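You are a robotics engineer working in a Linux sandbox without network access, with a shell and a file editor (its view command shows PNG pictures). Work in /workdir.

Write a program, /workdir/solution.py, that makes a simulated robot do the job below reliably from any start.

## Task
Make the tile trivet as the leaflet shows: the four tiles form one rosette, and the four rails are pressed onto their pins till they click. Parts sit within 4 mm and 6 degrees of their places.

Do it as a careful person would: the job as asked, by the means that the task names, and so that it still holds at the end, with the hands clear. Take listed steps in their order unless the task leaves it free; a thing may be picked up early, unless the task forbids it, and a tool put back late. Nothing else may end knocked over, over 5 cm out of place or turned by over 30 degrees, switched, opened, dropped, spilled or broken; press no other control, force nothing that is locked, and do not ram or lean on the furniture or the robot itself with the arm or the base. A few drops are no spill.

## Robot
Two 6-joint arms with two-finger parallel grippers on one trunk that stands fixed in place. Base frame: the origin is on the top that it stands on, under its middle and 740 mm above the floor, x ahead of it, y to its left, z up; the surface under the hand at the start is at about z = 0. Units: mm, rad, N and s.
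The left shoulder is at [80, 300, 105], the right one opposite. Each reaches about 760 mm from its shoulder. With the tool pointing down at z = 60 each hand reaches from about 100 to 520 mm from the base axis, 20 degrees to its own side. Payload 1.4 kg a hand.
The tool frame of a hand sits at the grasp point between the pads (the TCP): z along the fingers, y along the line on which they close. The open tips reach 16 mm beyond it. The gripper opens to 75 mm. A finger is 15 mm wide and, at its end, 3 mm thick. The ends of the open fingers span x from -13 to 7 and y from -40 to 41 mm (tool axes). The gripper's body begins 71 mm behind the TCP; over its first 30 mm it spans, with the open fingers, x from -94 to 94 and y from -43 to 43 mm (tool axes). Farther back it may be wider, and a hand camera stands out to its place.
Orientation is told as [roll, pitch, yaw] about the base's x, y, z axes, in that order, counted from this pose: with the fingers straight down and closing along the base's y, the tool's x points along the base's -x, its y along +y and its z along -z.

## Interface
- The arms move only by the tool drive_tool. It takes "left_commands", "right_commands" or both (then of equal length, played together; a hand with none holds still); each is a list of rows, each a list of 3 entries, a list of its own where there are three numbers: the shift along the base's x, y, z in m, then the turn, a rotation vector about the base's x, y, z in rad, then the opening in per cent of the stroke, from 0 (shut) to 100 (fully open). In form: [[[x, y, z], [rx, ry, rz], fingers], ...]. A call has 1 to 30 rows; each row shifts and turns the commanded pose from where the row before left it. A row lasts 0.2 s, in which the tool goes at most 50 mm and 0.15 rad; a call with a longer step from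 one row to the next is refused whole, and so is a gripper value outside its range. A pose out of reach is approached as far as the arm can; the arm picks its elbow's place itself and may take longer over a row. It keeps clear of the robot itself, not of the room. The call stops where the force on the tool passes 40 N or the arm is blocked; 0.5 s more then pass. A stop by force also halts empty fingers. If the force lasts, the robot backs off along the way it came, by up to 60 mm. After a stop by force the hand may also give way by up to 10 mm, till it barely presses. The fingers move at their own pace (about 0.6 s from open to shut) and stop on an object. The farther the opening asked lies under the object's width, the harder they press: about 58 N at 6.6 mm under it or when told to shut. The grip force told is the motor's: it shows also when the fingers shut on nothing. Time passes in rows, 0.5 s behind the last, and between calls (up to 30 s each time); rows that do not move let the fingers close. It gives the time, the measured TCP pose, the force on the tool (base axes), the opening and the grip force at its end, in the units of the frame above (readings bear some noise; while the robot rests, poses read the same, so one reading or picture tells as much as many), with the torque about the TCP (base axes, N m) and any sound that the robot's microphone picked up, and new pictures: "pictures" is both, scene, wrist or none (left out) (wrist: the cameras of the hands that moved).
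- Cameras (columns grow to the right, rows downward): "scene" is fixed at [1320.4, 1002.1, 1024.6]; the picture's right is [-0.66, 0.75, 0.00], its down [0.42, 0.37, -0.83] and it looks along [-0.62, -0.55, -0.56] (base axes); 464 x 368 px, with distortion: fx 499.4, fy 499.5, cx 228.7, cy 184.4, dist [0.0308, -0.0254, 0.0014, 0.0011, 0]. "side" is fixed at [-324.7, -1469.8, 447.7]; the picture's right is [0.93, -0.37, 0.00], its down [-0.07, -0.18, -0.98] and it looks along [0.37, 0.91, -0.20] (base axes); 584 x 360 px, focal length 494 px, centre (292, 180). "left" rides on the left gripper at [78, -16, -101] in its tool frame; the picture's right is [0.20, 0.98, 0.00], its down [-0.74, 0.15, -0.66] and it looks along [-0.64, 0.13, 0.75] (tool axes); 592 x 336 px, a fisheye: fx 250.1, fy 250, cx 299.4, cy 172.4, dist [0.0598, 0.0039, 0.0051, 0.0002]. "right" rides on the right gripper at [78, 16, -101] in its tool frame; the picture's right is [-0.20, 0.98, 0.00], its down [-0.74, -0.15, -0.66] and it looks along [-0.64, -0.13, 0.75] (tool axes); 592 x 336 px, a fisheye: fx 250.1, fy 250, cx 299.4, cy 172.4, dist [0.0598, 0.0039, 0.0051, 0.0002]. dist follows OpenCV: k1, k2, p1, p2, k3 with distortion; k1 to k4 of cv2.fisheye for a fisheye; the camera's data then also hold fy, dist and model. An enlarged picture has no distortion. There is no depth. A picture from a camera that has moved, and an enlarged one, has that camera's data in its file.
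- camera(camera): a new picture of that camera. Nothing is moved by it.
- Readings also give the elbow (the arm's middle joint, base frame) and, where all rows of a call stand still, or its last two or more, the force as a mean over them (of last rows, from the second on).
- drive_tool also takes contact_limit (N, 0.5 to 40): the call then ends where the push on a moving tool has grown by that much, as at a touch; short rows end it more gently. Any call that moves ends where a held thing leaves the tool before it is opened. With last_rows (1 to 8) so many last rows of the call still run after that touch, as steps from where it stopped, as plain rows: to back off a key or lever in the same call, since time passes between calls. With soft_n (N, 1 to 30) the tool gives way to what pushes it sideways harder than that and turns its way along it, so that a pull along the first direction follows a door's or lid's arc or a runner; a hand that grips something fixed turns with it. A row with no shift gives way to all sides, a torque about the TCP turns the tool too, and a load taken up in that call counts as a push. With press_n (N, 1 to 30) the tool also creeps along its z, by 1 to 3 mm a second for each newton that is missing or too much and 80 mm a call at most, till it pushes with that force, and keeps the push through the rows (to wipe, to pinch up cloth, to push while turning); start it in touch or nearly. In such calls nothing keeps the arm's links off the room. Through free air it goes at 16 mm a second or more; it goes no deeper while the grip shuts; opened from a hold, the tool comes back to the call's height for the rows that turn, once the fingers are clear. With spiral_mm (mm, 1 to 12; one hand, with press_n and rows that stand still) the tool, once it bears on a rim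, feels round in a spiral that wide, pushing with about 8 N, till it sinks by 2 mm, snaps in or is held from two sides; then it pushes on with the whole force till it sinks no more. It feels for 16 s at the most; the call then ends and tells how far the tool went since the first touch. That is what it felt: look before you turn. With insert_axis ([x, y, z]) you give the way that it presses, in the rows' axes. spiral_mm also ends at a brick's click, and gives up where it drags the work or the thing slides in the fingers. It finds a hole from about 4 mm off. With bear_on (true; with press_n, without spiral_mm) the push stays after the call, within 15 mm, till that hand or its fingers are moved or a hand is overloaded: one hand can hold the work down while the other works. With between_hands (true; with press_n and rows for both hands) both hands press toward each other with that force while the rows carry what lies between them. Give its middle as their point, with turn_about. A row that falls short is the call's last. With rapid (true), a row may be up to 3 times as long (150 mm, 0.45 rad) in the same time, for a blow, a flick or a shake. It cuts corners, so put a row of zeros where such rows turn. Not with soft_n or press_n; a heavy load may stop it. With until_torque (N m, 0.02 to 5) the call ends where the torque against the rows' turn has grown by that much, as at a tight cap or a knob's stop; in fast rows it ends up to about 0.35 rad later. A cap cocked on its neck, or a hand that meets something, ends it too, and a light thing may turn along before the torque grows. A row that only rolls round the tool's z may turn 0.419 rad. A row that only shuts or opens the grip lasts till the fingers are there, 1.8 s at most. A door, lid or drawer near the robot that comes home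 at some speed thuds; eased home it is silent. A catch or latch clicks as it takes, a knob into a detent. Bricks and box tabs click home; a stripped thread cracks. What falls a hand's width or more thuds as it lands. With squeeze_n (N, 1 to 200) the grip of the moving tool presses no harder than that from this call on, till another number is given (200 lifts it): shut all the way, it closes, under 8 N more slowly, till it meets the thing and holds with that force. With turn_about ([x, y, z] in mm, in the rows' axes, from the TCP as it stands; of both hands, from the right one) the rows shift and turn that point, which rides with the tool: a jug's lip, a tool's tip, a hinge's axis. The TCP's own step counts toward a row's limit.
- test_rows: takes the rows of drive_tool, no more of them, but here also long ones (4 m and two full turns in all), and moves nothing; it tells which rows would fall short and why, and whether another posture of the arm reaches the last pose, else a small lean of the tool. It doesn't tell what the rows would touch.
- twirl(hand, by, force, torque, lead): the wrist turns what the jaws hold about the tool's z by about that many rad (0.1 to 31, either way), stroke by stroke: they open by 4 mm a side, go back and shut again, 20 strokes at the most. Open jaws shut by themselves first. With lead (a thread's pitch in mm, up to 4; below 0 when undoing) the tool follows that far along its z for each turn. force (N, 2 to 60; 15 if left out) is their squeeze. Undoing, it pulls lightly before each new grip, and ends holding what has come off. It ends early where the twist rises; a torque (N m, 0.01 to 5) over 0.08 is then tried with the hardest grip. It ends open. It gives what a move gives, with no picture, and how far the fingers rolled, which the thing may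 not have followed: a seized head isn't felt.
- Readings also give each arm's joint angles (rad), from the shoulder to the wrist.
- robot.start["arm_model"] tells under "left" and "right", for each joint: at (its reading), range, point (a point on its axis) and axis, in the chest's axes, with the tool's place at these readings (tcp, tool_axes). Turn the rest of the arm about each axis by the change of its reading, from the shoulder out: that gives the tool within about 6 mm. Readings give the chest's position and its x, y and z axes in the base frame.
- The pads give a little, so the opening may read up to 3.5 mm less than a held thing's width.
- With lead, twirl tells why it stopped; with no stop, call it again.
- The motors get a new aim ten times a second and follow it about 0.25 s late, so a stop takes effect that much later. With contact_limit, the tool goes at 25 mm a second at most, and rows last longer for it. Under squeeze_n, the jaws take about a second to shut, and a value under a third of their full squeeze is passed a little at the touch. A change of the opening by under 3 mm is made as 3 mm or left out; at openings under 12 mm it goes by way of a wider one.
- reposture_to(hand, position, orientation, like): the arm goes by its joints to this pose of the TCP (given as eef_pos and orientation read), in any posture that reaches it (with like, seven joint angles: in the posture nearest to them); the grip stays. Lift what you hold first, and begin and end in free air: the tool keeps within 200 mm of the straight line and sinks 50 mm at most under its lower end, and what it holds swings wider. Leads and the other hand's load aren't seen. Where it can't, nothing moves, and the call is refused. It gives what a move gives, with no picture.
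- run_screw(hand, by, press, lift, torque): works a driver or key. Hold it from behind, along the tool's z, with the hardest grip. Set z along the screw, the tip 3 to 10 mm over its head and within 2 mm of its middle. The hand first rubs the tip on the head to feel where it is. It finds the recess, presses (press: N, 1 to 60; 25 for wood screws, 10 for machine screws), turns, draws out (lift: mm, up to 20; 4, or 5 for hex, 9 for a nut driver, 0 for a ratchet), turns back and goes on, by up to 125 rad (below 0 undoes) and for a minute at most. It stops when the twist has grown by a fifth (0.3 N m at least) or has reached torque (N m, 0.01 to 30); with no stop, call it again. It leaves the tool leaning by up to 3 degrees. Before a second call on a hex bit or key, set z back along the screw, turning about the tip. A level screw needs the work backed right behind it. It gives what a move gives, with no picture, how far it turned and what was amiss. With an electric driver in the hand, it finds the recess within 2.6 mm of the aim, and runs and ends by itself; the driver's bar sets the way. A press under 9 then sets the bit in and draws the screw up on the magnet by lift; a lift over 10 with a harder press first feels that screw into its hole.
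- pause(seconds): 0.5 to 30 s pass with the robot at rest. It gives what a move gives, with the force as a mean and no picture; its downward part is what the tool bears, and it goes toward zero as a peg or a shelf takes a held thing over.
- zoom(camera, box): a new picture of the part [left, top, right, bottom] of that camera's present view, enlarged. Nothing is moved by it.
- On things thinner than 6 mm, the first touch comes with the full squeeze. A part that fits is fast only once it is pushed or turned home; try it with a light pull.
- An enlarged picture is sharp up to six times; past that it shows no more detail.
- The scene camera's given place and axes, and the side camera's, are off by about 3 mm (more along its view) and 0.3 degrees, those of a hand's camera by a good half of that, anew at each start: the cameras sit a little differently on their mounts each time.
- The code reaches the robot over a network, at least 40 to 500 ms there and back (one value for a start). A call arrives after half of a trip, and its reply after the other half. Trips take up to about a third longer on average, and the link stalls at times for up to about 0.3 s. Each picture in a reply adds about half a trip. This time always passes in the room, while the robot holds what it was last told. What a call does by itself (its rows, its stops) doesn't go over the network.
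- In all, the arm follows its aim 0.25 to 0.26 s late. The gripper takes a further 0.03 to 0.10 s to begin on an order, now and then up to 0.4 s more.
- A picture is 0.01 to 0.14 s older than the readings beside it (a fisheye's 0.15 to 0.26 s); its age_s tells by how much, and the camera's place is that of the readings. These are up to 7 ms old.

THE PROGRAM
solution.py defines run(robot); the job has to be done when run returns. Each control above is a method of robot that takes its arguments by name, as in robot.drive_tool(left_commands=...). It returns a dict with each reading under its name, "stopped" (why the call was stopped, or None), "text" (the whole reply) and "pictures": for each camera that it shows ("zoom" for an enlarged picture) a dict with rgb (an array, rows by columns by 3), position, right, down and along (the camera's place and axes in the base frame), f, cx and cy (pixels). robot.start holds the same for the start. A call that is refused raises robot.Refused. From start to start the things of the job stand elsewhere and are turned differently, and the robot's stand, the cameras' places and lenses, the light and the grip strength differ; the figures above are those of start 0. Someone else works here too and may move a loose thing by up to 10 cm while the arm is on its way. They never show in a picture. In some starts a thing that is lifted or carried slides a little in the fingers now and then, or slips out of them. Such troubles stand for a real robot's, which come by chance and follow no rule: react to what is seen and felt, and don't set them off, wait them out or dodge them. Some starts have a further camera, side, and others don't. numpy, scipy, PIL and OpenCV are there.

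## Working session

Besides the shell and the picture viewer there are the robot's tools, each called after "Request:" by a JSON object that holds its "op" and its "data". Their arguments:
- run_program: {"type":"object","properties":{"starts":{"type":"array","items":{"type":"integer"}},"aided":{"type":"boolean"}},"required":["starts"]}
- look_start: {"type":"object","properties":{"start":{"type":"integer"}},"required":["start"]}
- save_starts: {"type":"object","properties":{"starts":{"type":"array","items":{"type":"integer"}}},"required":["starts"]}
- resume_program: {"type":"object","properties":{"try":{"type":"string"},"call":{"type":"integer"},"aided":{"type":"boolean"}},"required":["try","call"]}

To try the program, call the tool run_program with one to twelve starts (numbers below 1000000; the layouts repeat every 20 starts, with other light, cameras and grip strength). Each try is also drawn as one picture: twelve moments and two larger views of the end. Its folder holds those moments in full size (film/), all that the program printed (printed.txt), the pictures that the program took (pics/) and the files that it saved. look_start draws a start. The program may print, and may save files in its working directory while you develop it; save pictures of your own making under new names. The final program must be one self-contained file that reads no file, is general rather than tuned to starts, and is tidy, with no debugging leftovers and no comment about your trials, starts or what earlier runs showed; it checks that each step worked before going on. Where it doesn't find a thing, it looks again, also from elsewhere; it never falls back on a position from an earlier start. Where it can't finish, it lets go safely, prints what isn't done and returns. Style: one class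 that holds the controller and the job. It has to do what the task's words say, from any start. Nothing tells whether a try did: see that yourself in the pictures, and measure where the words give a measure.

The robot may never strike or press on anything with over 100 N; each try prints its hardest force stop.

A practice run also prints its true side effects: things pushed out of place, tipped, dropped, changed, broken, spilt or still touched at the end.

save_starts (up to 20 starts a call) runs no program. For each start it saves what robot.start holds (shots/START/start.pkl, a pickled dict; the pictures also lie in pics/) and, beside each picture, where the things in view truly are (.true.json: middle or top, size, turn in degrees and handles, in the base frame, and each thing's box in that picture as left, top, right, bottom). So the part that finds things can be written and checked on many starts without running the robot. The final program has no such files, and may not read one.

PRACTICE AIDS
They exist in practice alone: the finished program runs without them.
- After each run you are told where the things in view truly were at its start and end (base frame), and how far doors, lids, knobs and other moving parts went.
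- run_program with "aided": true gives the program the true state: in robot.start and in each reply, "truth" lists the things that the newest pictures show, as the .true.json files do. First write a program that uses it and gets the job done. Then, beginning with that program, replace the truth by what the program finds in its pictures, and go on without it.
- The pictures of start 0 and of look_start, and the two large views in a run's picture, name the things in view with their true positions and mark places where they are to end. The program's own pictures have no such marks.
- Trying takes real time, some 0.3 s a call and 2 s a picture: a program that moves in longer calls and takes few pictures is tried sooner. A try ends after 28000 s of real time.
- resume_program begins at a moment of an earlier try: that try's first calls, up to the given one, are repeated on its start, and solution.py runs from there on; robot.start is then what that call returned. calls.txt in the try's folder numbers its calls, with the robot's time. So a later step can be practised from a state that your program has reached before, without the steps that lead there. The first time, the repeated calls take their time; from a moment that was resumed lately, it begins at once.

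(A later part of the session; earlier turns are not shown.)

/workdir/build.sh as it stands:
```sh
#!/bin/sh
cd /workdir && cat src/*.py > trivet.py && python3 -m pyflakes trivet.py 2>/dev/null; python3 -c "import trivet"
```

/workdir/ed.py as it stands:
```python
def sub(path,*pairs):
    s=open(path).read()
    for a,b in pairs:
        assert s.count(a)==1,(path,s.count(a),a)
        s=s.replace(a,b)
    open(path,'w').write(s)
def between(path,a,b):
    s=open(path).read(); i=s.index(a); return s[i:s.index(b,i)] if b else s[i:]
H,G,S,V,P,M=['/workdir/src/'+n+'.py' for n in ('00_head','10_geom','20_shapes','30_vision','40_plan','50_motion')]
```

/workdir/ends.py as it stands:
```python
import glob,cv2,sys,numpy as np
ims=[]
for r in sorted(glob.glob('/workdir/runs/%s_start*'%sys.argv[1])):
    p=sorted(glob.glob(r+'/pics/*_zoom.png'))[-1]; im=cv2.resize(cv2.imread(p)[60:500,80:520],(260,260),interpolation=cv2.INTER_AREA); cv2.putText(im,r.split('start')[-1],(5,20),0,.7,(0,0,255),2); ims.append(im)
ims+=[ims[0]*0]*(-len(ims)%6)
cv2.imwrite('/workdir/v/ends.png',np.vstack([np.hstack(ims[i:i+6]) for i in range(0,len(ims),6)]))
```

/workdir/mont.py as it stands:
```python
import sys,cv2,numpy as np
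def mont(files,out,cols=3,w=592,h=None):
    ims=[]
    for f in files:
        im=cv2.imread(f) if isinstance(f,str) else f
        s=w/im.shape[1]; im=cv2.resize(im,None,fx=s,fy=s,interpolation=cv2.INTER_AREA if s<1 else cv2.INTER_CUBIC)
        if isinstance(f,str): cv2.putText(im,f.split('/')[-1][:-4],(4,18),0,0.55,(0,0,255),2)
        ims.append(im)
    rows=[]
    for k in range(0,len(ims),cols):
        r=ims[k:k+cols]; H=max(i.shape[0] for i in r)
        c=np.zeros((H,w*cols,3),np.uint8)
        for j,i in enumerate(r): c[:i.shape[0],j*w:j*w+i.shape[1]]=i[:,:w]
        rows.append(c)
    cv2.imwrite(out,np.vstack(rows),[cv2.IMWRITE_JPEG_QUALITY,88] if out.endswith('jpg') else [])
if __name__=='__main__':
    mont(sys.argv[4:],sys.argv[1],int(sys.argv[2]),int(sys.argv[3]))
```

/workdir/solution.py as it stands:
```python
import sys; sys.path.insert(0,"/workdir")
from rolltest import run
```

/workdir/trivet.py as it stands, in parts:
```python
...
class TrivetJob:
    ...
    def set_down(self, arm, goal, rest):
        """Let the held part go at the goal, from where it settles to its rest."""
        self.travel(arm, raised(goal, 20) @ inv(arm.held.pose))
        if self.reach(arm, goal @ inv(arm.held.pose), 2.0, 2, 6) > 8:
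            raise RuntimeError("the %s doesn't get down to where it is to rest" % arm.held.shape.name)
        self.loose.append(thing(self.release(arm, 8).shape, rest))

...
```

Request:
{"op": "run_program", "data": {"starts": [124,103,118,131], "aided": true}}

```text
start 124: the program ran to its end; ended at 406 s after 183 calls; force stops 0; side effects: none; picture: runs/040_start124/film.png
truly, at the start (base frame, mm): trivet base middle [303.0, 123.0, 11.0], turned 170.0 degrees; patterned tile middle [319.0, 404.0, 15.0], turned -167.0 degrees; patterned tile middle [197.0, 394.0, 5.0], turned -35.0 degrees; patterned tile middle [400.0, 478.0, 15.0], turned -153.0 degrees; patterned tile middle [293.0, 291.0, 15.0], turned -140.0 degrees; long rail middle [420.0, -123.0, 17.0], turned -90.0 degrees; short rail middle [306.0, -123.0, 17.0], turned 0.0 degrees; long rail middle [363.0, -123.0, 17.0], turned -90.0 degrees; short rail middle [195.0, -137.0, 15.0], turned -80.0 degrees; tile board middle [358.0, 378.0, 5.0], turned -85.0 degrees; rail board middle [335.0, -123.0, 5.0], turned -90.0 degrees; jar carrier middle [575.0, -213.0, 16.0], turned -90.0 degrees; trivet leaflet middle [598.0, 144.0, 133.0], turned -91.0 degrees
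truly, at the end (base frame, mm): trivet base middle [303.0, 123.0, 11.0], turned 170.0 degrees; patterned tile middle [319.0, 404.0, 15.0], turned -167.0 degrees; patterned tile middle [197.0, 394.0, 5.0], turned -35.0 degrees; patterned tile middle [400.0, 478.0, 15.0], turned -153.0 degrees; patterned tile middle [293.0, 291.0, 15.0], turned -140.0 degrees; long rail middle [261.0, 0.0, 7.0], turned -180.0 degrees; short rail middle [178.0, 201.0, 7.0], turned 0.0 degrees; long rail middle [341.0, -122.0, 17.0], turned 90.0 degrees; short rail middle [241.0, -121.0, 17.0], turned -180.0 degrees; tile board middle [358.0, 378.0, 5.0], turned -85.0 degrees; rail board middle [335.0, -123.0, 5.0], turned -90.0 degrees; jar carrier middle [575.0, -213.0, 16.0], turned -90.0 degrees
The s l q 2 at [ 240. -120.   16.] miss 6.2 before (178, [10.0, 25.0]) after (180, array([-1., -1.,  0.]))
The l l q 2 at [260.   0.   6.] miss 2.8 before (180, [0.0, 13.0]) after (180, array([1., 0., 0.]))
Setback the short rail isn't where it was
The l l q 2 at [ 340. -120.   16.] miss 3.3 before (179, [10.0, 24.0]) after (180, array([2., 1., 0.]))
The s l q 2 at [180. 200.   6.] miss 3.5 before (180, [0.0, 13.0]) after (180, array([-1., -2.,  0.]))
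 real time 583 s, 44 pictures, fitted 0

start 103: the program ran to its end; ended at 414 s after 188 calls; force stops 0; side effects: none; picture: runs/040_start103/film.png
truly, at the start (base frame, mm): trivet base middle [333.0, -14.0, 11.0], turned 70.0 degrees; patterned tile middle [468.0, 265.0, 5.0], turned 78.0 degrees; patterned tile middle [206.0, 213.0, 10.0], turned 178.0 degrees; patterned tile middle [342.0, 328.0, 15.0], turned 56.0 degrees; patterned tile middle [444.0, 179.0, 12.0], turned 170.0 degrees; long rail middle [417.0, -278.0, 17.0], turned -93.0 degrees; short rail middle [303.0, -271.0, 17.0], turned -3.0 degrees; long rail middle [360.0, -274.0, 17.0], turned -93.0 degrees; short rail middle [208.0, -351.0, 17.0], turned 128.0 degrees; rail board middle [332.0, -273.0, 5.0], turned -93.0 degrees; tile board middle [332.0, 239.0, 5.0], turned -91.0 degrees; jar carrier middle [575.0, -363.0, 16.0], turned -90.0 degrees; trivet leaflet middle [595.0, -23.0, 133.0], turned -90.0 degrees; checked lid middle [450.0, -273.0, -249.0], turned -70.0 degrees; iron hoop middle [275.0, -258.0, -246.0], turned -90.0 degrees; pressure plate middle [325.0, -401.0, -244.0], turned -90.0 degrees
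truly, at the end (base frame, mm): 
The s l q 2 at [180.   0.   6.] miss 5.0 before (179, [0.0, 13.0]) after (180, array([-2.,  3.,  0.]))
The l l q 2 at [ 180. -120.    6.] miss 6.2 before (179, [0.0, 14.0]) after None
The s l q 2 at [180. 120.   6.] miss 4.5 before None after None
The l l q 2 at [300. 240.  16.] miss 2.1 before None after None
The s l q 2 at [180.   0.   6.] miss 6.1 before None after None
 real time 604 s, 34 pictures, fitted 0

start 118: the program ran to its end; ended at 369 s after 177 calls; force stops 0; side effects: none; picture: runs/040_start118/film.png
truly, at the start (base frame, mm): trivet base middle [345.0, -3.0, 11.0], turned 89.0 degrees; patterned tile middle [301.0, 342.0, 15.0], turned 115.0 degrees; patterned tile middle [225.0, 200.0, 13.0], turned 131.0 degrees; patterned tile middle [344.0, 215.0, 15.0], turned -75.0 degrees; patterned tile middle [444.0, 223.0, 14.0], turned -89.0 degrees; long rail middle [412.0, -233.0, 17.0], turned -84.0 degrees; short rail middle [299.0, -244.0, 17.0], turned 6.0 degrees; long rail middle [342.0, -278.0, 17.0], turned 99.0 degrees; short rail middle [172.0, -218.0, 13.0], turned -135.0 degrees; tile board middle [338.0, 261.0, 5.0], turned -90.0 degrees; rail board middle [328.0, -241.0, 5.0], turned -84.0 degrees; jar carrier middle [575.0, -313.0, 16.0], turned -90.0 degrees; trivet leaflet middle [595.0, 27.0, 133.0], turned -90.0 degrees; checked lid middle [450.0, -223.0, -249.0], turned -70.0 degrees; pressure plate middle [325.0, -351.0, -244.0], turned -90.0 degrees; iron hoop middle [275.0, -208.0, -246.0], turned -90.0 degrees
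truly, at the end (base frame, mm): 
The s l q 2 at [180.   0.   6.] miss 3.5 before (177, [0.0, 14.0]) after (180, array([ 0., -1.,  0.]))
The l l q 2 at [400. 120.   6.] miss 3.1 before (179, [0.0, 13.0]) after None
The s l q 2 at [180. 120.   6.] miss 3.7 before None after None
The l l q 2 at [ 180. -120.    6.] miss 5.1 before None after None
The s r q 2 at [180.   0.   6.] miss 4.1 before None after None
 real time 552 s, 34 pictures, fitted 0

start 131: the program ran to its end; ended at 312 s after 162 calls; force stops 0; side effects: none; picture: runs/040_start131/film.png
truly, at the start (base frame, mm): trivet base middle [336.0, 33.0, 11.0], turned -72.0 degrees; patterned tile middle [461.0, 304.0, 11.0], turned 1.0 degrees; patterned tile middle [238.0, 260.0, 15.0], turned 0.0 degrees; patterned tile middle [233.0, 346.0, 14.0], turned -38.0 degrees; patterned tile middle [422.0, 213.0, 15.0], turned -90.0 degrees; long rail middle [374.0, -280.0, 17.0], turned -71.0 degrees; short rail middle [482.0, -144.0, 11.0], turned 4.0 degrees; long rail middle [252.0, -126.0, 17.0], turned 176.0 degrees; short rail middle [249.0, -223.0, 17.0], turned 0.0 degrees; tile board middle [334.0, 259.0, 5.0], turned -92.0 degrees; rail board middle [335.0, -223.0, 5.0], turned -90.0 degrees; jar carrier middle [575.0, -313.0, 16.0], turned -90.0 degrees; trivet leaflet middle [595.0, 27.0, 133.0], turned -90.0 degrees; pressure plate middle [325.0, -351.0, -244.0], turned -90.0 degrees; stave board middle [215.0, 317.0, -252.0], turned -90.0 degrees; hoop board middle [215.0, -263.0, -260.0], turned -90.0 degrees
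truly, at the end (base frame, mm): trivet base middle [323.0, 5.0, 11.0], turned -72.0 degrees; patterned tile middle [461.0, 304.0, 11.0], turned 1.0 degrees; patterned tile middle [238.0, 260.0, 15.0], turned 0.0 degrees; patterned tile middle [233.0, 346.0, 14.0], turned -38.0 degrees; patterned tile middle [422.0, 213.0, 15.0], turned -90.0 degrees; long rail middle [341.0, 261.0, 17.0], turned -120.0 degrees; short rail middle [320.0, -196.0, 17.0], turned 91.0 degrees; long rail middle [181.0, -100.0, 7.0], turned -1.0 degrees; short rail middle [180.0, 20.0, 7.0], turned -150.0 degrees; tile board middle [334.0, 259.0, 5.0], turned -92.0 degrees; rail board middle [335.0, -223.0, 5.0], turned -90.0 degrees; jar carrier middle [575.0, -313.0, 16.0], turned -90.0 degrees; pressure plate middle [325.0, -351.0, -244.0], turned -90.0 degrees; stave board middle [215.0, 317.0, -252.0], turned -90.0 degrees
The s l q 2 at [180.   0.   6.] miss 4.3 before (178, [0.0, 14.0]) after None
The l l q 2 at [340. 260.  16.] miss 2.3 before None after None
The s r q 1 at [ 320. -200.   16.] miss 2.0 before None after None
The l l q 2 at [ 180. -100.    6.] miss 4.7 before None after None
The s r q 2 at [180.  20.   6.] miss 6.1 before (0, [0.0, 13.0]) after (0, array([ 0., -0.,  0.]))
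 real time 482 s, 33 pictures, fitted 0
```

```bash
cd /workdir && for s in 103 118 131; do ls runs/040_start$s/film/* | sed -n '1p;12p'; done | xargs python3 mont.py v/a.png 2 560; grep -h '!!' runs/040_start*/log.txt | cut -c1-200; python3 - <<'E'
import re,glob
for f in sorted(glob.glob('/workdir/runs/040_start*/readings.txt')):
    m=[]
    for l in open(f):
        F=re.search(r'F \[([^\]]*)\]',l).group(1).split(); m.append((round(sum(float(x)**2 for x in F)**.5),l[:40]))
    print(f[-22:-13],sorted(m)[-3:])
E
```

```text
_start103 [(9, '123 set_down>reach>drive l 1 [ 2.  -0.1 '), (11, '182 set_down>reach>drive l 1 [-0.  -0.5 '), (11, '91 set_down>reach>drive l 1 [ 0.7 -0.6 -')]
_start118 [(9, '30 rvey>look_round>travel>drive r 9 [148'), (10, '146 set_down>reach>drive l 1 [ 0.2 -0.1 '), (10, '61 release>reach>drive l 4 [ 0.5 -2.  33')]
_start124 [(14, '153 release>reach>drive l 4 [-0.3  0.5 2'), (15, '149 set_down>reach>drive l 3 [  2.4  -1.'), (17, '148 set_down>travel>drive l 28 [  42.  -')]
_start131 [(8, '156 set_down>reach>drive r 1 [ 0.1  0.3 '), (9, '14 rvey>look_round>travel>drive l 8 [ -1'), (11, '100 pick>drive r 3 [ 1.   0.7 23.4]  -> ')]
```

View /workdir/v/a.png

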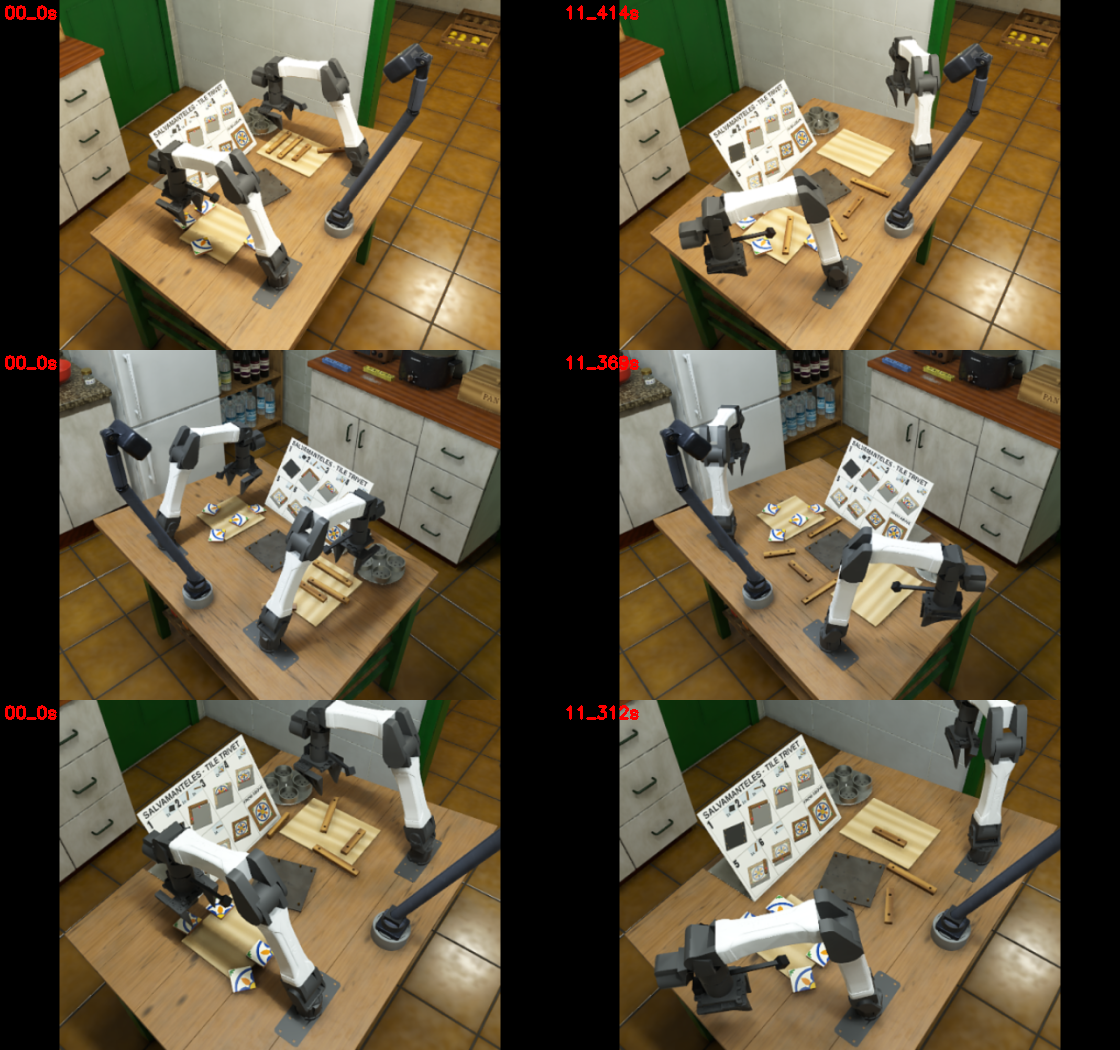

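```bash
cd /workdir && python3 - <<'E'
from ed import *
sub(M,("2.0, 2, 6) > 8:","2.0, 2, 6) > 10:"))
E
./build.sh && cp trivet.py solution.py && diff trivet_v5.py trivet.py | grep '^>' | cut -c3-; awk 'length>120' solution.py; wc -l solution.py; python3 -m pyflakes solution.py 2>&1 | head; grep -n "open(\|pickle\|truth\|import" solution.py; python3 t39.py 5 2
```

```text
    """By how many quarter turns a rail is rolled: 0 with its top up, 1 or 3 on its side, 2 upside down."""
    heights = np.linspace(first[2, 3], last[2, 3], count)
    path = [overhead(arm, raised(T, max(0.0, z - T[2, 3]))) for T, z in zip(path, heights)]
def off_body(arm, tool):
    """How much room the camera, gripper, wrist and forearm have toward the trunk and both arms' columns."""
    camera, gripper, wrist = apply(tool, [arm.mount[:3, 3] * [1.15, 1.25, 1], (-44, 0, -65), (-44, 0, -185)])[:, :2]
    column = arm.points[0][:2]
    forearm = np.linspace(column, wrist, 16)
    return min(norm(camera - column) - 84, norm(gripper - column) - 145, norm(gripper - column * [1, -1]) - 175,
               norm(camera) - 45, norm(gripper) - 135, norm(wrist) - 135, norm(forearm, axis=1).min() - 85)


    room, spare = min(leeway(arm, posture(arm, T)) for T in (tool, raised(tool, HOVER))), off_body(arm, tool)
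    if room < 0.03 or spare < 0:
    return 2 * max(0.0, 1 - room / 0.25) ** 2 + 4 * max(0.0, 1 - spare / 40) ** 2 + 3 * tight + 4 * failures
def takes(arms, part, lie, things, shifts=(0, 15, -15)):
    """The ways to pick a part up, as moves that lead nowhere yet."""
    moves = [Record(arm=arm, part=part, grip=grip, goal=part.pose,
                    cost=cost + strain(arm, part.pose @ grip, points, things))
             for arm in arms for grip, cost in grips(part.shape, lie, shifts, depth)]
def cheapest(moves):
    return min(moves, key=lambda move: move.cost, default=Record(cost=UNREACHABLE))


def held_out(arm):
    """The pose in which a hand, lying level, holds a rail out to the other one."""
    side = np.sign(arm.points[0][1])
    return flat(arm.points[0][0] + 275, side * TIP, 160) @ rolled(-side * np.pi / 2) @ pose(DOWN)
    def detour(self, moves, place, things, tip=0.0):
        """The best of these moves to a spot from which the part can go on, where it is let go tipped on an edge."""
        if not moves:
            return Record(cost=UNREACHABLE)
        moves, shape, options = sorted(moves, key=lambda move: move.cost)[:24], moves[0].part.shape, []
        tipped = turn_about(X, shape.half * [0, -np.sign(tip), -1], tip)
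        for spot, turn in product(free_spots(self.arms, shape, things)[:300], (np.eye(4), HALF_TURN)):
            rest = raised(spot, shape.half[2]) @ turn
            move = best_move(moves, [rest @ tipped], things)
                move.rest = rest
                move.cost += DETOUR_COST + min(self.direct(thing(shape, rest), place, things).cost, 60)
        return cheapest(options)

    def indirect(self, part, place, things):
        """The best way to change the grip or the hand, to lay a rail flat, or to pick it up for turning it over."""
        things, roll = [other for other in things if other is not part], quarters(part.pose) * np.pi / 2
        lies = [rolled(roll)] + [flat(0, 0, 0, np.pi / 2)] * (part.shape is TILE)
        moves = [move for lie in lies for move in takes(self.arms, part, lie, things)]
        if quarters(part.pose) == 2:
            return cheapest(moves)
        return self.detour(moves, place, things, np.radians(40) * np.sin(roll))
            move = cheapest([move, self.indirect(parts[row], place, things)])
    def grasp(self, arm, part, grip):

    def pick(self, arm, part, grip):
        self.travel(arm, part.pose @ backed(grip, HOVER))
        self.grasp(arm, part, grip)
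    def hand_over(self, giver, place):
        """Turn the held rail over: the other hand takes it by its far face. Gives that hand's way to set it down."""
        taker = next(arm for arm in self.arms if arm is not giver)
        self.travel(giver, held_out(giver))
        part, things = thing(giver.held.shape, self.tool(giver) @ giver.held.pose), self.things()
        shifts = apply(inv(giver.held.pose), TIP * Z)[0] + np.array([-30, 30])
        moves = takes([taker], part, np.eye(4), things, shifts)
        for move in moves:
            move.cost += strain(taker, part.pose @ backed(move.grip, HOVER), BODY, things)
        move = self.detour(moves, place, things)
        if move.cost >= UNREACHABLE:
            raise RuntimeError("the %s can't be turned over" % part.shape.name)
        taker.parked = False
        try:
            self.travel(taker, part.pose @ backed(move.grip, HOVER))
            self.grasp(taker, part, move.grip)
            giver.held, taker.origin = None, move.rest
        finally:
            empty = taker if giver.held else giver
            self.set_gap(empty, STROKE / 2)
            self.reach(empty, self.tool(empty) @ flat(0, 0, -30), 8, 2)
            self.park(empty)
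        return move

        if self.reach(arm, goal @ inv(arm.held.pose), 2.0, 2, 6) > 10:
            raise RuntimeError("the %s doesn't get down to where it is to rest" % arm.held.shape.name)
            if quarters(move.part.pose) == 2:
                move = self.hand_over(arm, place)
                self.set_down(move.arm, move.goal, move.rest)
        while amiss is None and setbacks < 12:
1413 solution.py
python3.13: No module named pyflakes
2:from contextlib import suppress
3:from itertools import product
4:from types import SimpleNamespace as Record
6:import cv2
7:import numpy as np
8:from scipy.optimize import least_squares, linear_sum_assignment
9:from scipy.spatial.transform import Rotation
0 of 40
```

Request:
{"op": "run_program", "data": {"starts": [1020,1021,1022,1023,1024,1025,1026,1027,1028,1029]}}

```text
start 1020: the program ran to its end; ended at 515 s after 334 calls; force stops 0; side effects: none; picture: runs/041_start1020/film.png
truly, at the start (base frame, mm): trivet base middle [385.0, 93.0, 11.0], turned -94.0 degrees; patterned tile middle [233.0, 377.0, 11.0], turned 121.0 degrees; patterned tile middle [239.0, 259.0, 14.0], turned 131.0 degrees; patterned tile middle [417.0, 437.0, 13.0], turned -57.0 degrees; patterned tile middle [405.0, 297.0, 15.0], turned -3.0 degrees; long rail middle [399.0, -169.0, 17.0], turned -81.0 degrees; short rail middle [230.0, -113.0, 17.0], turned 115.0 degrees; long rail middle [355.0, -254.0, 17.0], turned -89.0 degrees; short rail middle [225.0, -263.0, 17.0], turned 145.0 degrees; tile board middle [355.0, 334.0, 5.0], turned -97.0 degrees; rail board middle [315.0, -182.0, 5.0], turned -81.0 degrees; jar carrier middle [575.0, -263.0, 16.0], turned -90.0 degrees; trivet leaflet middle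 [587.0, 71.0, 133.0], turned -90.0 degrees; oak stave middle [340.0, 400.0, -212.0], turned -90.0 degrees; oak stave middle [275.0, 400.0, -212.0], turned -90.0 degrees; oak stave middle [340.0, 464.0, -212.0], turned -90.0 degrees
truly, at the end (base frame, mm): trivet base middle [385.0, 93.0, 11.0], turned -94.0 degrees; patterned tile middle [413.0, 62.0, 16.0], turned -94.0 degrees; patterned tile middle [417.0, 121.0, 16.0], turned -4.0 degrees; patterned tile middle [359.0, 125.0, 16.0], turned 86.0 degrees; patterned tile middle [355.0, 67.0, 16.0], turned 176.0 degrees; long rail middle [455.0, 88.0, 18.0], turned -94.0 degrees; short rail middle [389.0, 163.0, 18.0], turned 86.0 degrees; long rail middle [314.0, 97.0, 18.0], turned -94.0 degrees; short rail middle [380.0, 22.0, 18.0], turned 86.0 degrees; tile board middle [355.0, 334.0, 5.0], turned -97.0 degrees; rail board middle [315.0, -182.0, 5.0], turned -81.0 degrees; oak stave middle [275.0, 464.0, -212.0], turned -90.0 degrees; oak stave middle [210.0, 464.0, -212.0], turned -90.0 degrees; oak stave middle [275.0, 400.0, -212.0], turned -90.0 degrees; oak stave middle [340.0, 464.0, -212.0], turned -90.0 degrees; oak stave middle [340.0, 400.0, -212.0], turned -90.0 degrees
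The trivet is assembled.

start 1021: the program ran to its end; ended at 429 s after 282 calls; force stops 0; side effects: none; picture: runs/041_start1021/film.png
truly, at the start (base frame, mm): trivet base middle [296.0, 56.0, 11.0], turned -164.0 degrees; patterned tile middle [274.0, 390.0, 15.0], turned -124.0 degrees; patterned tile middle [239.0, 296.0, 15.0], turned -155.0 degrees; patterned tile middle [463.0, 416.0, 15.0], turned 18.0 degrees; patterned tile middle [407.0, 256.0, 15.0], turned -49.0 degrees; long rail middle [439.0, -137.0, 17.0], turned 94.0 degrees; short rail middle [297.0, -191.0, 17.0], turned 4.0 degrees; long rail middle [348.0, -218.0, 17.0], turned -81.0 degrees; short rail middle [219.0, -257.0, 17.0], turned 126.0 degrees; tile board middle [350.0, 355.0, 5.0], turned -106.0 degrees; rail board middle [326.0, -189.0, 5.0], turned -86.0 degrees; jar carrier middle [575.0, -263.0, 16.0], turned -90.0 degrees; trivet leaflet middle [590.0, 78.0, 133.0], turned -90.0 degrees
truly, at the end (base frame, mm): trivet base middle [296.0, 56.0, 11.0], turned -164.0 degrees; patterned tile middle [277.0, 19.0, 16.0], turned -164.0 degrees; patterned tile middle [333.0, 35.0, 16.0], turned -74.0 degrees; patterned tile middle [261.0, 75.0, 16.0], turned 106.0 degrees; patterned tile middle [317.0, 91.0, 16.0], turned 16.0 degrees; long rail middle [276.0, 124.0, 18.0], turned 16.0 degrees; short rail middle [228.0, 36.0, 18.0], turned 16.0 degrees; long rail middle [315.0, -12.0, 18.0], turned -164.0 degrees; short rail middle [363.0, 75.0, 18.0], turned 16.0 degrees; tile board middle [350.0, 355.0, 5.0], turned -106.0 degrees; rail board middle [326.0, -189.0, 5.0], turned -86.0 degrees; jar carrier middle [575.0, -263.0, 16.0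], turned -90.0 degrees
The trivet is assembled.

start 1022: the program ran to its end; ended at 489 s after 311 calls; force stops 0; side effects: none; picture: runs/041_start1022/film.png
truly, at the start (base frame, mm): trivet base middle [275.0, 133.0, 11.0], turned -52.0 degrees; patterned tile middle [265.0, 482.0, 15.0], turned -156.0 degrees; patterned tile middle [222.0, 314.0, 11.0], turned -29.0 degrees; patterned tile middle [363.0, 436.0, 15.0], turned 6.0 degrees; patterned tile middle [418.0, 347.0, 15.0], turned 53.0 degrees; long rail middle [415.0, -123.0, 17.0], turned -89.0 degrees; short rail middle [264.0, -94.0, 17.0], turned -157.0 degrees; long rail middle [358.0, -124.0, 17.0], turned -89.0 degrees; short rail middle [154.0, -164.0, 12.0], turned 100.0 degrees; tile board middle [345.0, 383.0, 5.0], turned -87.0 degrees; rail board middle [330.0, -124.0, 5.0], turned -89.0 degrees; jar carrier middle [575.0, -213.0, 16.0], turned -90.0 degrees; trivet leaflet middle [577.0, 138.0, 133.0], turned -90.0 degrees
truly, at the end (base frame, mm): trivet base middle [275.0, 133.0, 11.0], turned -52.0 degrees; patterned tile middle [234.0, 140.0, 16.0], turned 128.0 degrees; patterned tile middle [270.0, 94.0, 16.0], turned -142.0 degrees; patterned tile middle [316.0, 130.0, 16.0], turned -52.0 degrees; patterned tile middle [280.0, 176.0, 16.0], turned 38.0 degrees; long rail middle [220.0, 89.0, 18.0], turned -51.0 degrees; short rail middle [231.0, 188.0, 18.0], turned 128.0 degrees; long rail middle [330.0, 177.0, 18.0], turned -52.0 degrees; short rail middle [319.0, 78.0, 18.0], turned 129.0 degrees; tile board middle [345.0, 383.0, 5.0], turned -87.0 degrees; rail board middle [330.0, -124.0, 5.0], turned -89.0 degrees
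The trivet is assembled.

start 1023: the program ran to its end; ended at 566 s after 387 calls; force stops 0; side effects: none; picture: runs/041_start1023/film.png
truly, at the start (base frame, mm): trivet base middle [333.0, -14.0, 11.0], turned 70.0 degrees; patterned tile middle [468.0, 265.0, 5.0], turned 78.0 degrees; patterned tile middle [206.0, 213.0, 10.0], turned 178.0 degrees; patterned tile middle [342.0, 328.0, 15.0], turned 56.0 degrees; patterned tile middle [444.0, 179.0, 12.0], turned 170.0 degrees; long rail middle [417.0, -278.0, 17.0], turned -93.0 degrees; short rail middle [303.0, -271.0, 17.0], turned -3.0 degrees; long rail middle [360.0, -274.0, 17.0], turned -93.0 degrees; short rail middle [208.0, -351.0, 17.0], turned 128.0 degrees; rail board middle [332.0, -273.0, 5.0], turned -93.0 degrees; tile board middle [332.0, 239.0, 5.0], turned -91.0 degrees; jar carrier middle [575.0, -363.0, 16.0], turned -90.0 degrees; trivet leaflet middle [595.0, -23.0, 133.0], turned -90.0 degrees; checked lid middle [450.0, -273.0, -249.0], turned -70.0 degrees; iron hoop middle [275.0, -258.0, -246.0], turned -90.0 degrees; pressure plate middle [325.0, -401.0, -244.0], turned -90.0 degrees
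truly, at the end (base frame, mm): trivet base middle [333.0, -14.0, 11.0], turned 70.0 degrees; patterned tile middle [372.0, 3.0, 16.0], turned -20.0 degrees; patterned tile middle [297.0, -31.0, 16.0], turned 160.0 degrees; patterned tile middle [351.0, -52.0, 16.0], turned -110.0 degrees; patterned tile middle [317.0, 24.0, 16.0], turned 70.0 degrees; long rail middle [399.0, -39.0, 18.0], turned -110.0 degrees; short rail middle [308.0, -81.0, 18.0], turned -110.0 degrees; long rail middle [267.0, 10.0, 18.0], turned -110.0 degrees; short rail middle [357.0, 52.0, 18.0], turned -110.0 degrees; rail board middle [332.0, -273.0, 5.0], turned -93.0 degrees; tile board middle [332.0, 239.0, 5.0], turned -91.0 degrees; jar carrier middle [575.0, -363.0, 16.0], turned -90.0 degrees; wing nut middle [170.0, -393.0, -238.0], turned -90.0 degrees; brass washer middle [235.0, -403.0, -250.0], turned -90.0 degrees; pressure plate middle [325.0, -401.0, -244.0], turned -90.0 degrees; hoop board middle [215.0, -313.0, -260.0], turned -90.0 degrees
Setback: the long rail isn't between the fingers as it should be
The trivet is assembled.

start 1024: the program ran to its end; ended at 507 s after 343 calls; force stops 0; side effects: none; picture: runs/041_start1024/film.png
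truly, at the start (base frame, mm): trivet base middle [303.0, 123.0, 11.0], turned 170.0 degrees; patterned tile middle [319.0, 404.0, 15.0], turned -167.0 degrees; patterned tile middle [197.0, 394.0, 5.0], turned -35.0 degrees; patterned tile middle [400.0, 478.0, 15.0], turned -153.0 degrees; patterned tile middle [293.0, 291.0, 15.0], turned -140.0 degrees; long rail middle [420.0, -123.0, 17.0], turned -90.0 degrees; short rail middle [306.0, -123.0, 17.0], turned 0.0 degrees; long rail middle [363.0, -123.0, 17.0], turned -90.0 degrees; short rail middle [195.0, -137.0, 15.0], turned -80.0 degrees; tile board middle [358.0, 378.0, 5.0], turned -85.0 degrees; rail board middle [335.0, -123.0, 5.0], turned -90.0 degrees; jar carrier middle [575.0, -213.0, 16.0], turned -90.0 degrees; trivet leaflet middle [598.0, 144.0, 133.0], turned -91.0 degrees
truly, at the end (base frame, mm): trivet base middle [303.0, 123.0, 11.0], turned 170.0 degrees; patterned tile middle [270.0, 98.0, 16.0], turned 170.0 degrees; patterned tile middle [337.0, 145.0, 16.0], turned -9.0 degrees; patterned tile middle [280.0, 155.0, 16.0], turned 80.0 degrees; patterned tile middle [328.0, 88.0, 16.0], turned -100.0 degrees; long rail middle [291.0, 54.0, 18.0], turned 170.0 degrees; short rail middle [233.0, 135.0, 18.0], turned -10.0 degrees; long rail middle [315.0, 193.0, 18.0], turned -10.0 degrees; short rail middle [372.0, 111.0, 18.0], turned 171.0 degrees; tile board middle [358.0, 378.0, 5.0], turned -85.0 degrees; rail board middle [335.0, -123.0, 5.0], turned -90.0 degrees; jar carrier middle [575.0, -213.0, 16.0], turned -90.0 degrees
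The trivet is assembled.

start 1025: the program ran to its end; ended at 517 s after 312 calls; force stops 0; side effects: none; picture: runs/041_start1025/film.png
truly, at the start (base frame, mm): trivet base middle [307.0, 123.0, 11.0], turned -150.0 degrees; patterned tile middle [441.0, 375.0, 14.0], turned 66.0 degrees; patterned tile middle [296.0, 314.0, 15.0], turned 89.0 degrees; patterned tile middle [397.0, 487.0, 13.0], turned 10.0 degrees; patterned tile middle [373.0, 285.0, 15.0], turned 180.0 degrees; long rail middle [381.0, -177.0, 17.0], turned 87.0 degrees; short rail middle [253.0, -97.0, 17.0], turned -3.0 degrees; long rail middle [311.0, -181.0, 17.0], turned -92.0 degrees; short rail middle [156.0, -135.0, 14.0], turned -112.0 degrees; tile board middle [335.0, 377.0, 5.0], turned -90.0 degrees; rail board middle [308.0, -144.0, 5.0], turned -91.0 degrees; jar carrier middle [575.0, -213.0, 16.0], turned -90.0 degrees; trivet leaflet middle [595.0, 127.0, 133.0], turned -90.0 degrees
truly, at the end (base frame, mm): trivet base middle [307.0, 123.0, 11.0], turned -150.0 degrees; patterned tile middle [297.0, 83.0, 16.0], turned -150.0 degrees; patterned tile middle [319.0, 162.0, 16.0], turned 30.0 degrees; patterned tile middle [268.0, 133.0, 16.0], turned 120.0 degrees; patterned tile middle [348.0, 112.0, 16.0], turned -60.0 degrees; long rail middle [342.0, 62.0, 18.0], turned 30.0 degrees; short rail middle [368.0, 159.0, 18.0], turned 30.0 degrees; long rail middle [271.0, 184.0, 18.0], turned -150.0 degrees; short rail middle [246.0, 88.0, 18.0], turned 31.0 degrees; tile board middle [335.0, 377.0, 5.0], turned -90.0 degrees; rail board middle [308.0, -144.0, 5.0], turned -91.0 degrees; jar carrier middle [575.0, -213.0, 16.0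], turned -90.0 degrees
The trivet is assembled.

start 1026: the program ran to its end; ended at 416 s after 306 calls; force stops 0; side effects: none; picture: runs/041_start1026/film.png
truly, at the start (base frame, mm): trivet base middle [269.0, -46.0, 11.0], turned 70.0 degrees; patterned tile middle [207.0, 284.0, 10.0], turned 154.0 degrees; patterned tile middle [204.0, 173.0, 11.0], turned -125.0 degrees; patterned tile middle [464.0, 223.0, 11.0], turned 5.0 degrees; patterned tile middle [321.0, 154.0, 15.0], turned -82.0 degrees; long rail middle [423.0, -351.0, 17.0], turned 88.0 degrees; short rail middle [299.0, -229.0, 17.0], turned -10.0 degrees; long rail middle [209.0, -285.0, 17.0], turned -88.0 degrees; short rail middle [284.0, -421.0, 17.0], turned -155.0 degrees; rail board middle [335.0, -323.0, 5.0], turned -90.0 degrees; tile board middle [335.0, 189.0, 5.0], turned -94.0 degrees; jar carrier middle [575.0, -413.0, 16.0], turned -90.0 degrees; trivet leaflet middle [585.0, -89.0, 133.0], turned -88.0 degrees
truly, at the end (base frame, mm): trivet base middle [269.0, -46.0, 11.0], turned 70.0 degrees; patterned tile middle [308.0, -28.0, 16.0], turned -21.0 degrees; patterned tile middle [251.0, -7.0, 16.0], turned 69.0 degrees; patterned tile middle [287.0, -82.0, 16.0], turned -111.0 degrees; patterned tile middle [232.0, -62.0, 16.0], turned 159.0 degrees; long rail middle [335.0, -70.0, 18.0], turned 70.0 degrees; short rail middle [294.0, 20.0, 18.0], turned 70.0 degrees; long rail middle [203.0, -21.0, 18.0], turned -111.0 degrees; short rail middle [245.0, -112.0, 18.0], turned -110.0 degrees; rail board middle [335.0, -323.0, 5.0], turned -90.0 degrees; tile board middle [335.0, 189.0, 5.0], turned -94.0 degrees; jar carrier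 middle [575.0, -413.0, 16.0], turned -90.0 degrees
The trivet is assembled.

start 1027: the program ran to its end; ended at 506 s after 325 calls; force stops 0; side effects: none; picture: runs/041_start1027/film.png
truly, at the start (base frame, mm): trivet base middle [294.0, 144.0, 11.0], turned 96.0 degrees; patterned tile middle [255.0, 477.0, 15.0], turned -68.0 degrees; patterned tile middle [199.0, 374.0, 10.0], turned 146.0 degrees; patterned tile middle [446.0, 449.0, 12.0], turned -127.0 degrees; patterned tile middle [321.0, 335.0, 15.0], turned -165.0 degrees; long rail middle [400.0, -49.0, 17.0], turned -58.0 degrees; short rail middle [264.0, -51.0, 17.0], turned -13.0 degrees; long rail middle [364.0, -221.0, 17.0], turned 93.0 degrees; short rail middle [163.0, -118.0, 7.0], turned 2.0 degrees; tile board middle [335.0, 392.0, 5.0], turned -85.0 degrees; rail board middle [335.0, -123.0, 5.0], turned -90.0 degrees; jar carrier middle [575.0, -213.0, 16.0], turned -90.0 degrees; trivet leaflet middle [597.0, 140.0, 133.0], turned -90.0 degrees
truly, at the end (base frame, mm): trivet base middle [294.0, 144.0, 11.0], turned 96.0 degrees; patterned tile middle [327.0, 119.0, 16.0], turned -84.0 degrees; patterned tile middle [263.0, 171.0, 16.0], turned 96.0 degrees; patterned tile middle [268.0, 113.0, 16.0], turned -174.0 degrees; patterned tile middle [321.0, 177.0, 16.0], turned 6.0 degrees; long rail middle [364.0, 151.0, 18.0], turned -84.0 degrees; short rail middle [287.0, 214.0, 18.0], turned 96.0 degrees; long rail middle [224.0, 137.0, 18.0], turned 96.0 degrees; short rail middle [301.0, 74.0, 18.0], turned -84.0 degrees; tile board middle [335.0, 392.0, 5.0], turned -85.0 degrees; rail board middle [335.0, -123.0, 5.0], turned -90.0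 degrees; jar carrier middle [575.0, -213.0, 16.0], turned -90.0 degrees
The trivet is assembled.

start 1028: the program ran to its end; ended at 499 s after 336 calls; force stops 0; side effects: none; picture: runs/041_start1028/film.png
truly, at the start (base frame, mm): trivet base middle [364.0, 118.0, 11.0], turned 110.0 degrees; patterned tile middle [207.0, 482.0, 5.0], turned 104.0 degrees; patterned tile middle [195.0, 364.0, 5.0], turned 176.0 degrees; patterned tile middle [473.0, 389.0, 10.0], turned 79.0 degrees; patterned tile middle [428.0, 317.0, 15.0], turned -13.0 degrees; long rail middle [412.0, -139.0, 17.0], turned 87.0 degrees; short rail middle [304.0, -115.0, 17.0], turned 2.0 degrees; long rail middle [361.0, -114.0, 17.0], turned -88.0 degrees; short rail middle [192.0, -147.0, 15.0], turned 87.0 degrees; tile board middle [346.0, 394.0, 5.0], turned -96.0 degrees; rail board middle [333.0, -115.0, 5.0], turned -88.0 degrees; jar carrier middle [575.0, -213.0, 16.0], turned -90.0 degrees; trivet leaflet middle [595.0, 127.0, 133.0], turned -90.0 degrees
truly, at the end (base frame, mm): trivet base middle [364.0, 118.0, 11.0], turned 110.0 degrees; patterned tile middle [402.0, 102.0, 16.0], turned -70.0 degrees; patterned tile middle [328.0, 137.0, 16.0], turned 110.0 degrees; patterned tile middle [382.0, 157.0, 16.0], turned 20.0 degrees; patterned tile middle [348.0, 82.0, 16.0], turned -160.0 degrees; long rail middle [298.0, 94.0, 18.0], turned 110.0 degrees; short rail middle [388.0, 52.0, 18.0], turned 111.0 degrees; long rail middle [430.0, 142.0, 18.0], turned -70.0 degrees; short rail middle [340.0, 184.0, 18.0], turned 110.0 degrees; tile board middle [346.0, 394.0, 5.0], turned -96.0 degrees; rail board middle [333.0, -115.0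, 5.0], turned -88.0 degrees; jar carrier middle [575.0, -213.0, 16.0], turned -90.0 degrees
Setback: the long rail isn't between the fingers as it should be
The trivet is assembled.

start 1029: the program ran to its end; ended at 575 s after 368 calls; force stops 0; side effects: none; picture: runs/041_start1029/film.png
truly, at the start (base frame, mm): trivet base middle [245.0, -8.0, 11.0], turned -90.0 degrees; patterned tile middle [213.0, 363.0, 12.0], turned -172.0 degrees; patterned tile middle [243.0, 235.0, 15.0], turned -61.0 degrees; patterned tile middle [330.0, 314.0, 15.0], turned -93.0 degrees; patterned tile middle [474.0, 313.0, 5.0], turned 88.0 degrees; long rail middle [420.0, -223.0, 17.0], turned -90.0 degrees; short rail middle [317.0, -170.0, 17.0], turned 168.0 degrees; long rail middle [375.0, -191.0, 17.0], turned -85.0 degrees; short rail middle [189.0, -252.0, 11.0], turned 115.0 degrees; tile board middle [331.0, 264.0, 5.0], turned -88.0 degrees; rail board middle [335.0, -223.0, 5.0], turned -90.0 degrees; jar carrier middle [575.0, -313.0, 16.0], turned -90.0 degrees; trivet leaflet middle [594.0, 35.0, 133.0], turned -88.0 degrees; oak stave middle [340.0, 415.0, -212.0], turned -90.0 degrees; oak stave middle [275.0, 415.0, -212.0], turned -90.0 degrees; stave board middle [215.0, 317.0, -252.0], turned -90.0 degrees
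truly, at the end (base frame, mm): trivet base middle [245.0, -8.0, 11.0], turned -90.0 degrees; patterned tile middle [276.0, 22.0, 16.0], turned 0.0 degrees; patterned tile middle [218.0, -37.0, 16.0], turned 180.0 degrees; patterned tile middle [218.0, 22.0, 16.0], turned 90.0 degrees; patterned tile middle [276.0, -36.0, 16.0], turned -90.0 degrees; long rail middle [316.0, -8.0, 18.0], turned -90.0 degrees; short rail middle [245.0, 63.0, 18.0], turned 90.0 degrees; long rail middle [175.0, -8.0, 18.0], turned -90.0 degrees; short rail middle [245.0, -78.0, 18.0], turned -90.0 degrees; tile board middle [331.0, 264.0, 5.0], turned -88.0 degrees; rail board middle [335.0, -223.0, 5.0], turned -90.0 degrees; oak stave middle [275.0, 415.0, -212.0], turned -90.0 degrees; oak stave middle [340.0, 415.0, -212.0], turned -90.0 degrees; jar carrier middle [575.0, -313.0, 16.0], turned -90.0 degrees; stave board middle [215.0, 317.0, -252.0], turned -90.0 degrees
Setback: the fingers don't get down beside the short rail
The trivet is assembled.
```

```bash
cd /workdir; cat chk.py; python3 chk.py <<'E'
1020 385 93 -94  413 62 16 -94  417 121 16 -4  359 125 16 86  355 67 16 176  455 88 18 -94  389 163 18 86  314 97 18 -94  380 22 18 86
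1021 296 56 -164  277 19 16 -164  333 35 16 -74  261 75 16 106  317 91 16 16  276 124 18 16  228 36 18 16  315 -12 18 -164  363 75 18 16
1022 275 133 -52  234 140 16 128  270 94 16 -142  316 130 16 -52  280 176 16 38  220 89 18 -51  231 188 18 128  330 177 18 -52  319 78 18 129
1023 333 -14 70  372 3 16 -20  297 -31 16 160  351 -52 16 -110  317 24 16 70  399 -39 18 -110  308 -81 18 -110  267 10 18 -110  357 52 18 -110
1024 303 123 170  270 98 16 170  337 145 16 -9  280 155 16 80  328 88 16 -100  291 54 18 170  233 135 18 -10  315 193 18 -10  372 111 18 171
1025 307 123 -150  297 83 16 -150  319 162 16 30  268 133 16 120  348 112 16 -60  342 62 18 30  368 159 18 30  271 184 18 -150  246 88 18 31
1026 269 -46 70  308 -28 16 -21  251 -7 16 69  287 -82 16 -111  232 -62 16 159  335 -70 18 70  294 20 18 70  203 -21 18 -111  245 -112 18 -110
1027 294 144 96  327 119 16 -84  263 171 16 96  268 113 16 -174  321 177 16 6  364 151 18 -84  287 214 18 96  224 137 18 96  301 74 18 -84
1028 364 118 110  402 102 16 -70  328 137 16 110  382 157 16 20  348 82 16 -160  298 94 18 110  388 52 18 111  430 142 18 -70  340 184 18 110
1029 245 -8 -90  276 22 16 0  218 -37 16 180  218 22 16 90  276 -36 16 -90  316 -8 18 -90  245 63 18 90  175 -8 18 -90  245 -78 18 -90
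E
python3 ends.py 041
```

```text
"""stdin lines: start | base x y yaw | 4x tile x y z yaw | 4x rail x y z yaw (truth at the end)"""
import sys,numpy as np
for l in sys.stdin:
    v=[float(x) for x in l.replace('|',' ').split()]
    if not v: continue
    s,(bx,by,ba),P=v[0],v[1:4],np.array(v[4:]).reshape(-1,4)
    z=((P[:,0]-bx)+1j*(P[:,1]-by))*np.exp(-1j*np.radians(ba))
    t=z[:4]; tp=29.5*(np.sign(t.real)+1j*np.sign(t.imag))
    ta=(P[:4,3]-ba-(np.degrees(np.angle(tp))-45)+180)%360-180
    r=z[4:]; lng=np.abs(r.imag)>np.abs(r.real); rp=np.where(lng,70.5j*np.sign(r.imag),70.5*np.sign(r.real))
    ra=(P[4:,3]-ba+90)%180-90
    print(int(s),'tiles mm',np.abs(t-tp).round(1),'deg',ta,'z',set(P[:4,2]),'distinct',len(set(tp)),'| rails mm',np.abs(r-rp).round(1),'deg',ra,'z',set(P[4:,2]),len(set(rp)))
1020 tiles mm [0.8 0.8 1.5 2. ] deg [0. 0. 0. 0.] z {np.float64(16.0)} distinct 4 | rails mm [0.3 1.  1.1 0.7] deg [0. 0. 0. 0.] z {np.float64(18.0)} 4
1021 tiles mm [1.3 0.9 1.9 1.7] deg [0. 0. 0. 0.] z {np.float64(16.0)} distinct 4 | rails mm [0.6 0.6 0.5 0.9] deg [0. 0. 0. 0.] z {np.float64(18.0)} 4
1022 tiles mm [2.  2.4 2.1 1.6] deg [0. 0. 0. 0.] z {np.float64(16.0)} distinct 4 | rails mm [0.8 0.8 0.8 0.8] deg [1. 0. 0. 1.] z {np.float64(18.0)} 4
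1023 tiles mm [1.3 1.9 0.4 1.6] deg [0. 0. 0. 0.] z {np.float64(16.0)} distinct 4 | rails mm [0.9 1.2 0.3 0.3] deg [0. 0. 0. 0.] z {np.float64(18.0)} 4
1024 tiles mm [1.6 1.9 2.4 1.4] deg [0. 1. 0. 0.] z {np.float64(16.0)} distinct 4 | rails mm [0.5 0.6 0.6 0.5] deg [0. 0. 0. 1.] z {np.float64(18.0)} 4
1025 tiles mm [0.9 1.8 1.5 0.7] deg [0. 0. 0. 0.] z {np.float64(16.0)} distinct 4 | rails mm [0.3 0.8 0.8 0.3] deg [0. 0. 0. 1.] z {np.float64(18.0)} 4
1026 tiles mm [1.2 1.2 1.8 1.8] deg [-1. -1. -1. -1.] z {np.float64(16.0)} distinct 4 | rails mm [0.3 0.9 0.9 0.3] deg [ 0.  0. -1.  0.] z {np.float64(18.0)} 4
1027 tiles mm [1.4 1.6 1.4 0.9] deg [0. 0. 0. 0.] z {np.float64(16.0)} distinct 4 | rails mm [0.4 0.4 0.4 0.4] deg [0. 0. 0. 0.] z {np.float64(18.0)} 4
1028 tiles mm [1.6 2.3 1.2 2.4] deg [0. 0. 0. 0.] z {np.float64(16.0)} distinct 4 | rails mm [0.3 0.3 0.3 0.3] deg [0. 1. 0. 0.] z {np.float64(18.0)} 4
1029 tiles mm [1.6 2.5 2.5 2.1] deg [0. 0. 0. 0.] z {np.float64(16.0)} distinct 4 | rails mm [0.5 0.5 0.5 0.5] deg [0. 0. 0. 0.] z {np.float64(18.0)} 4
```

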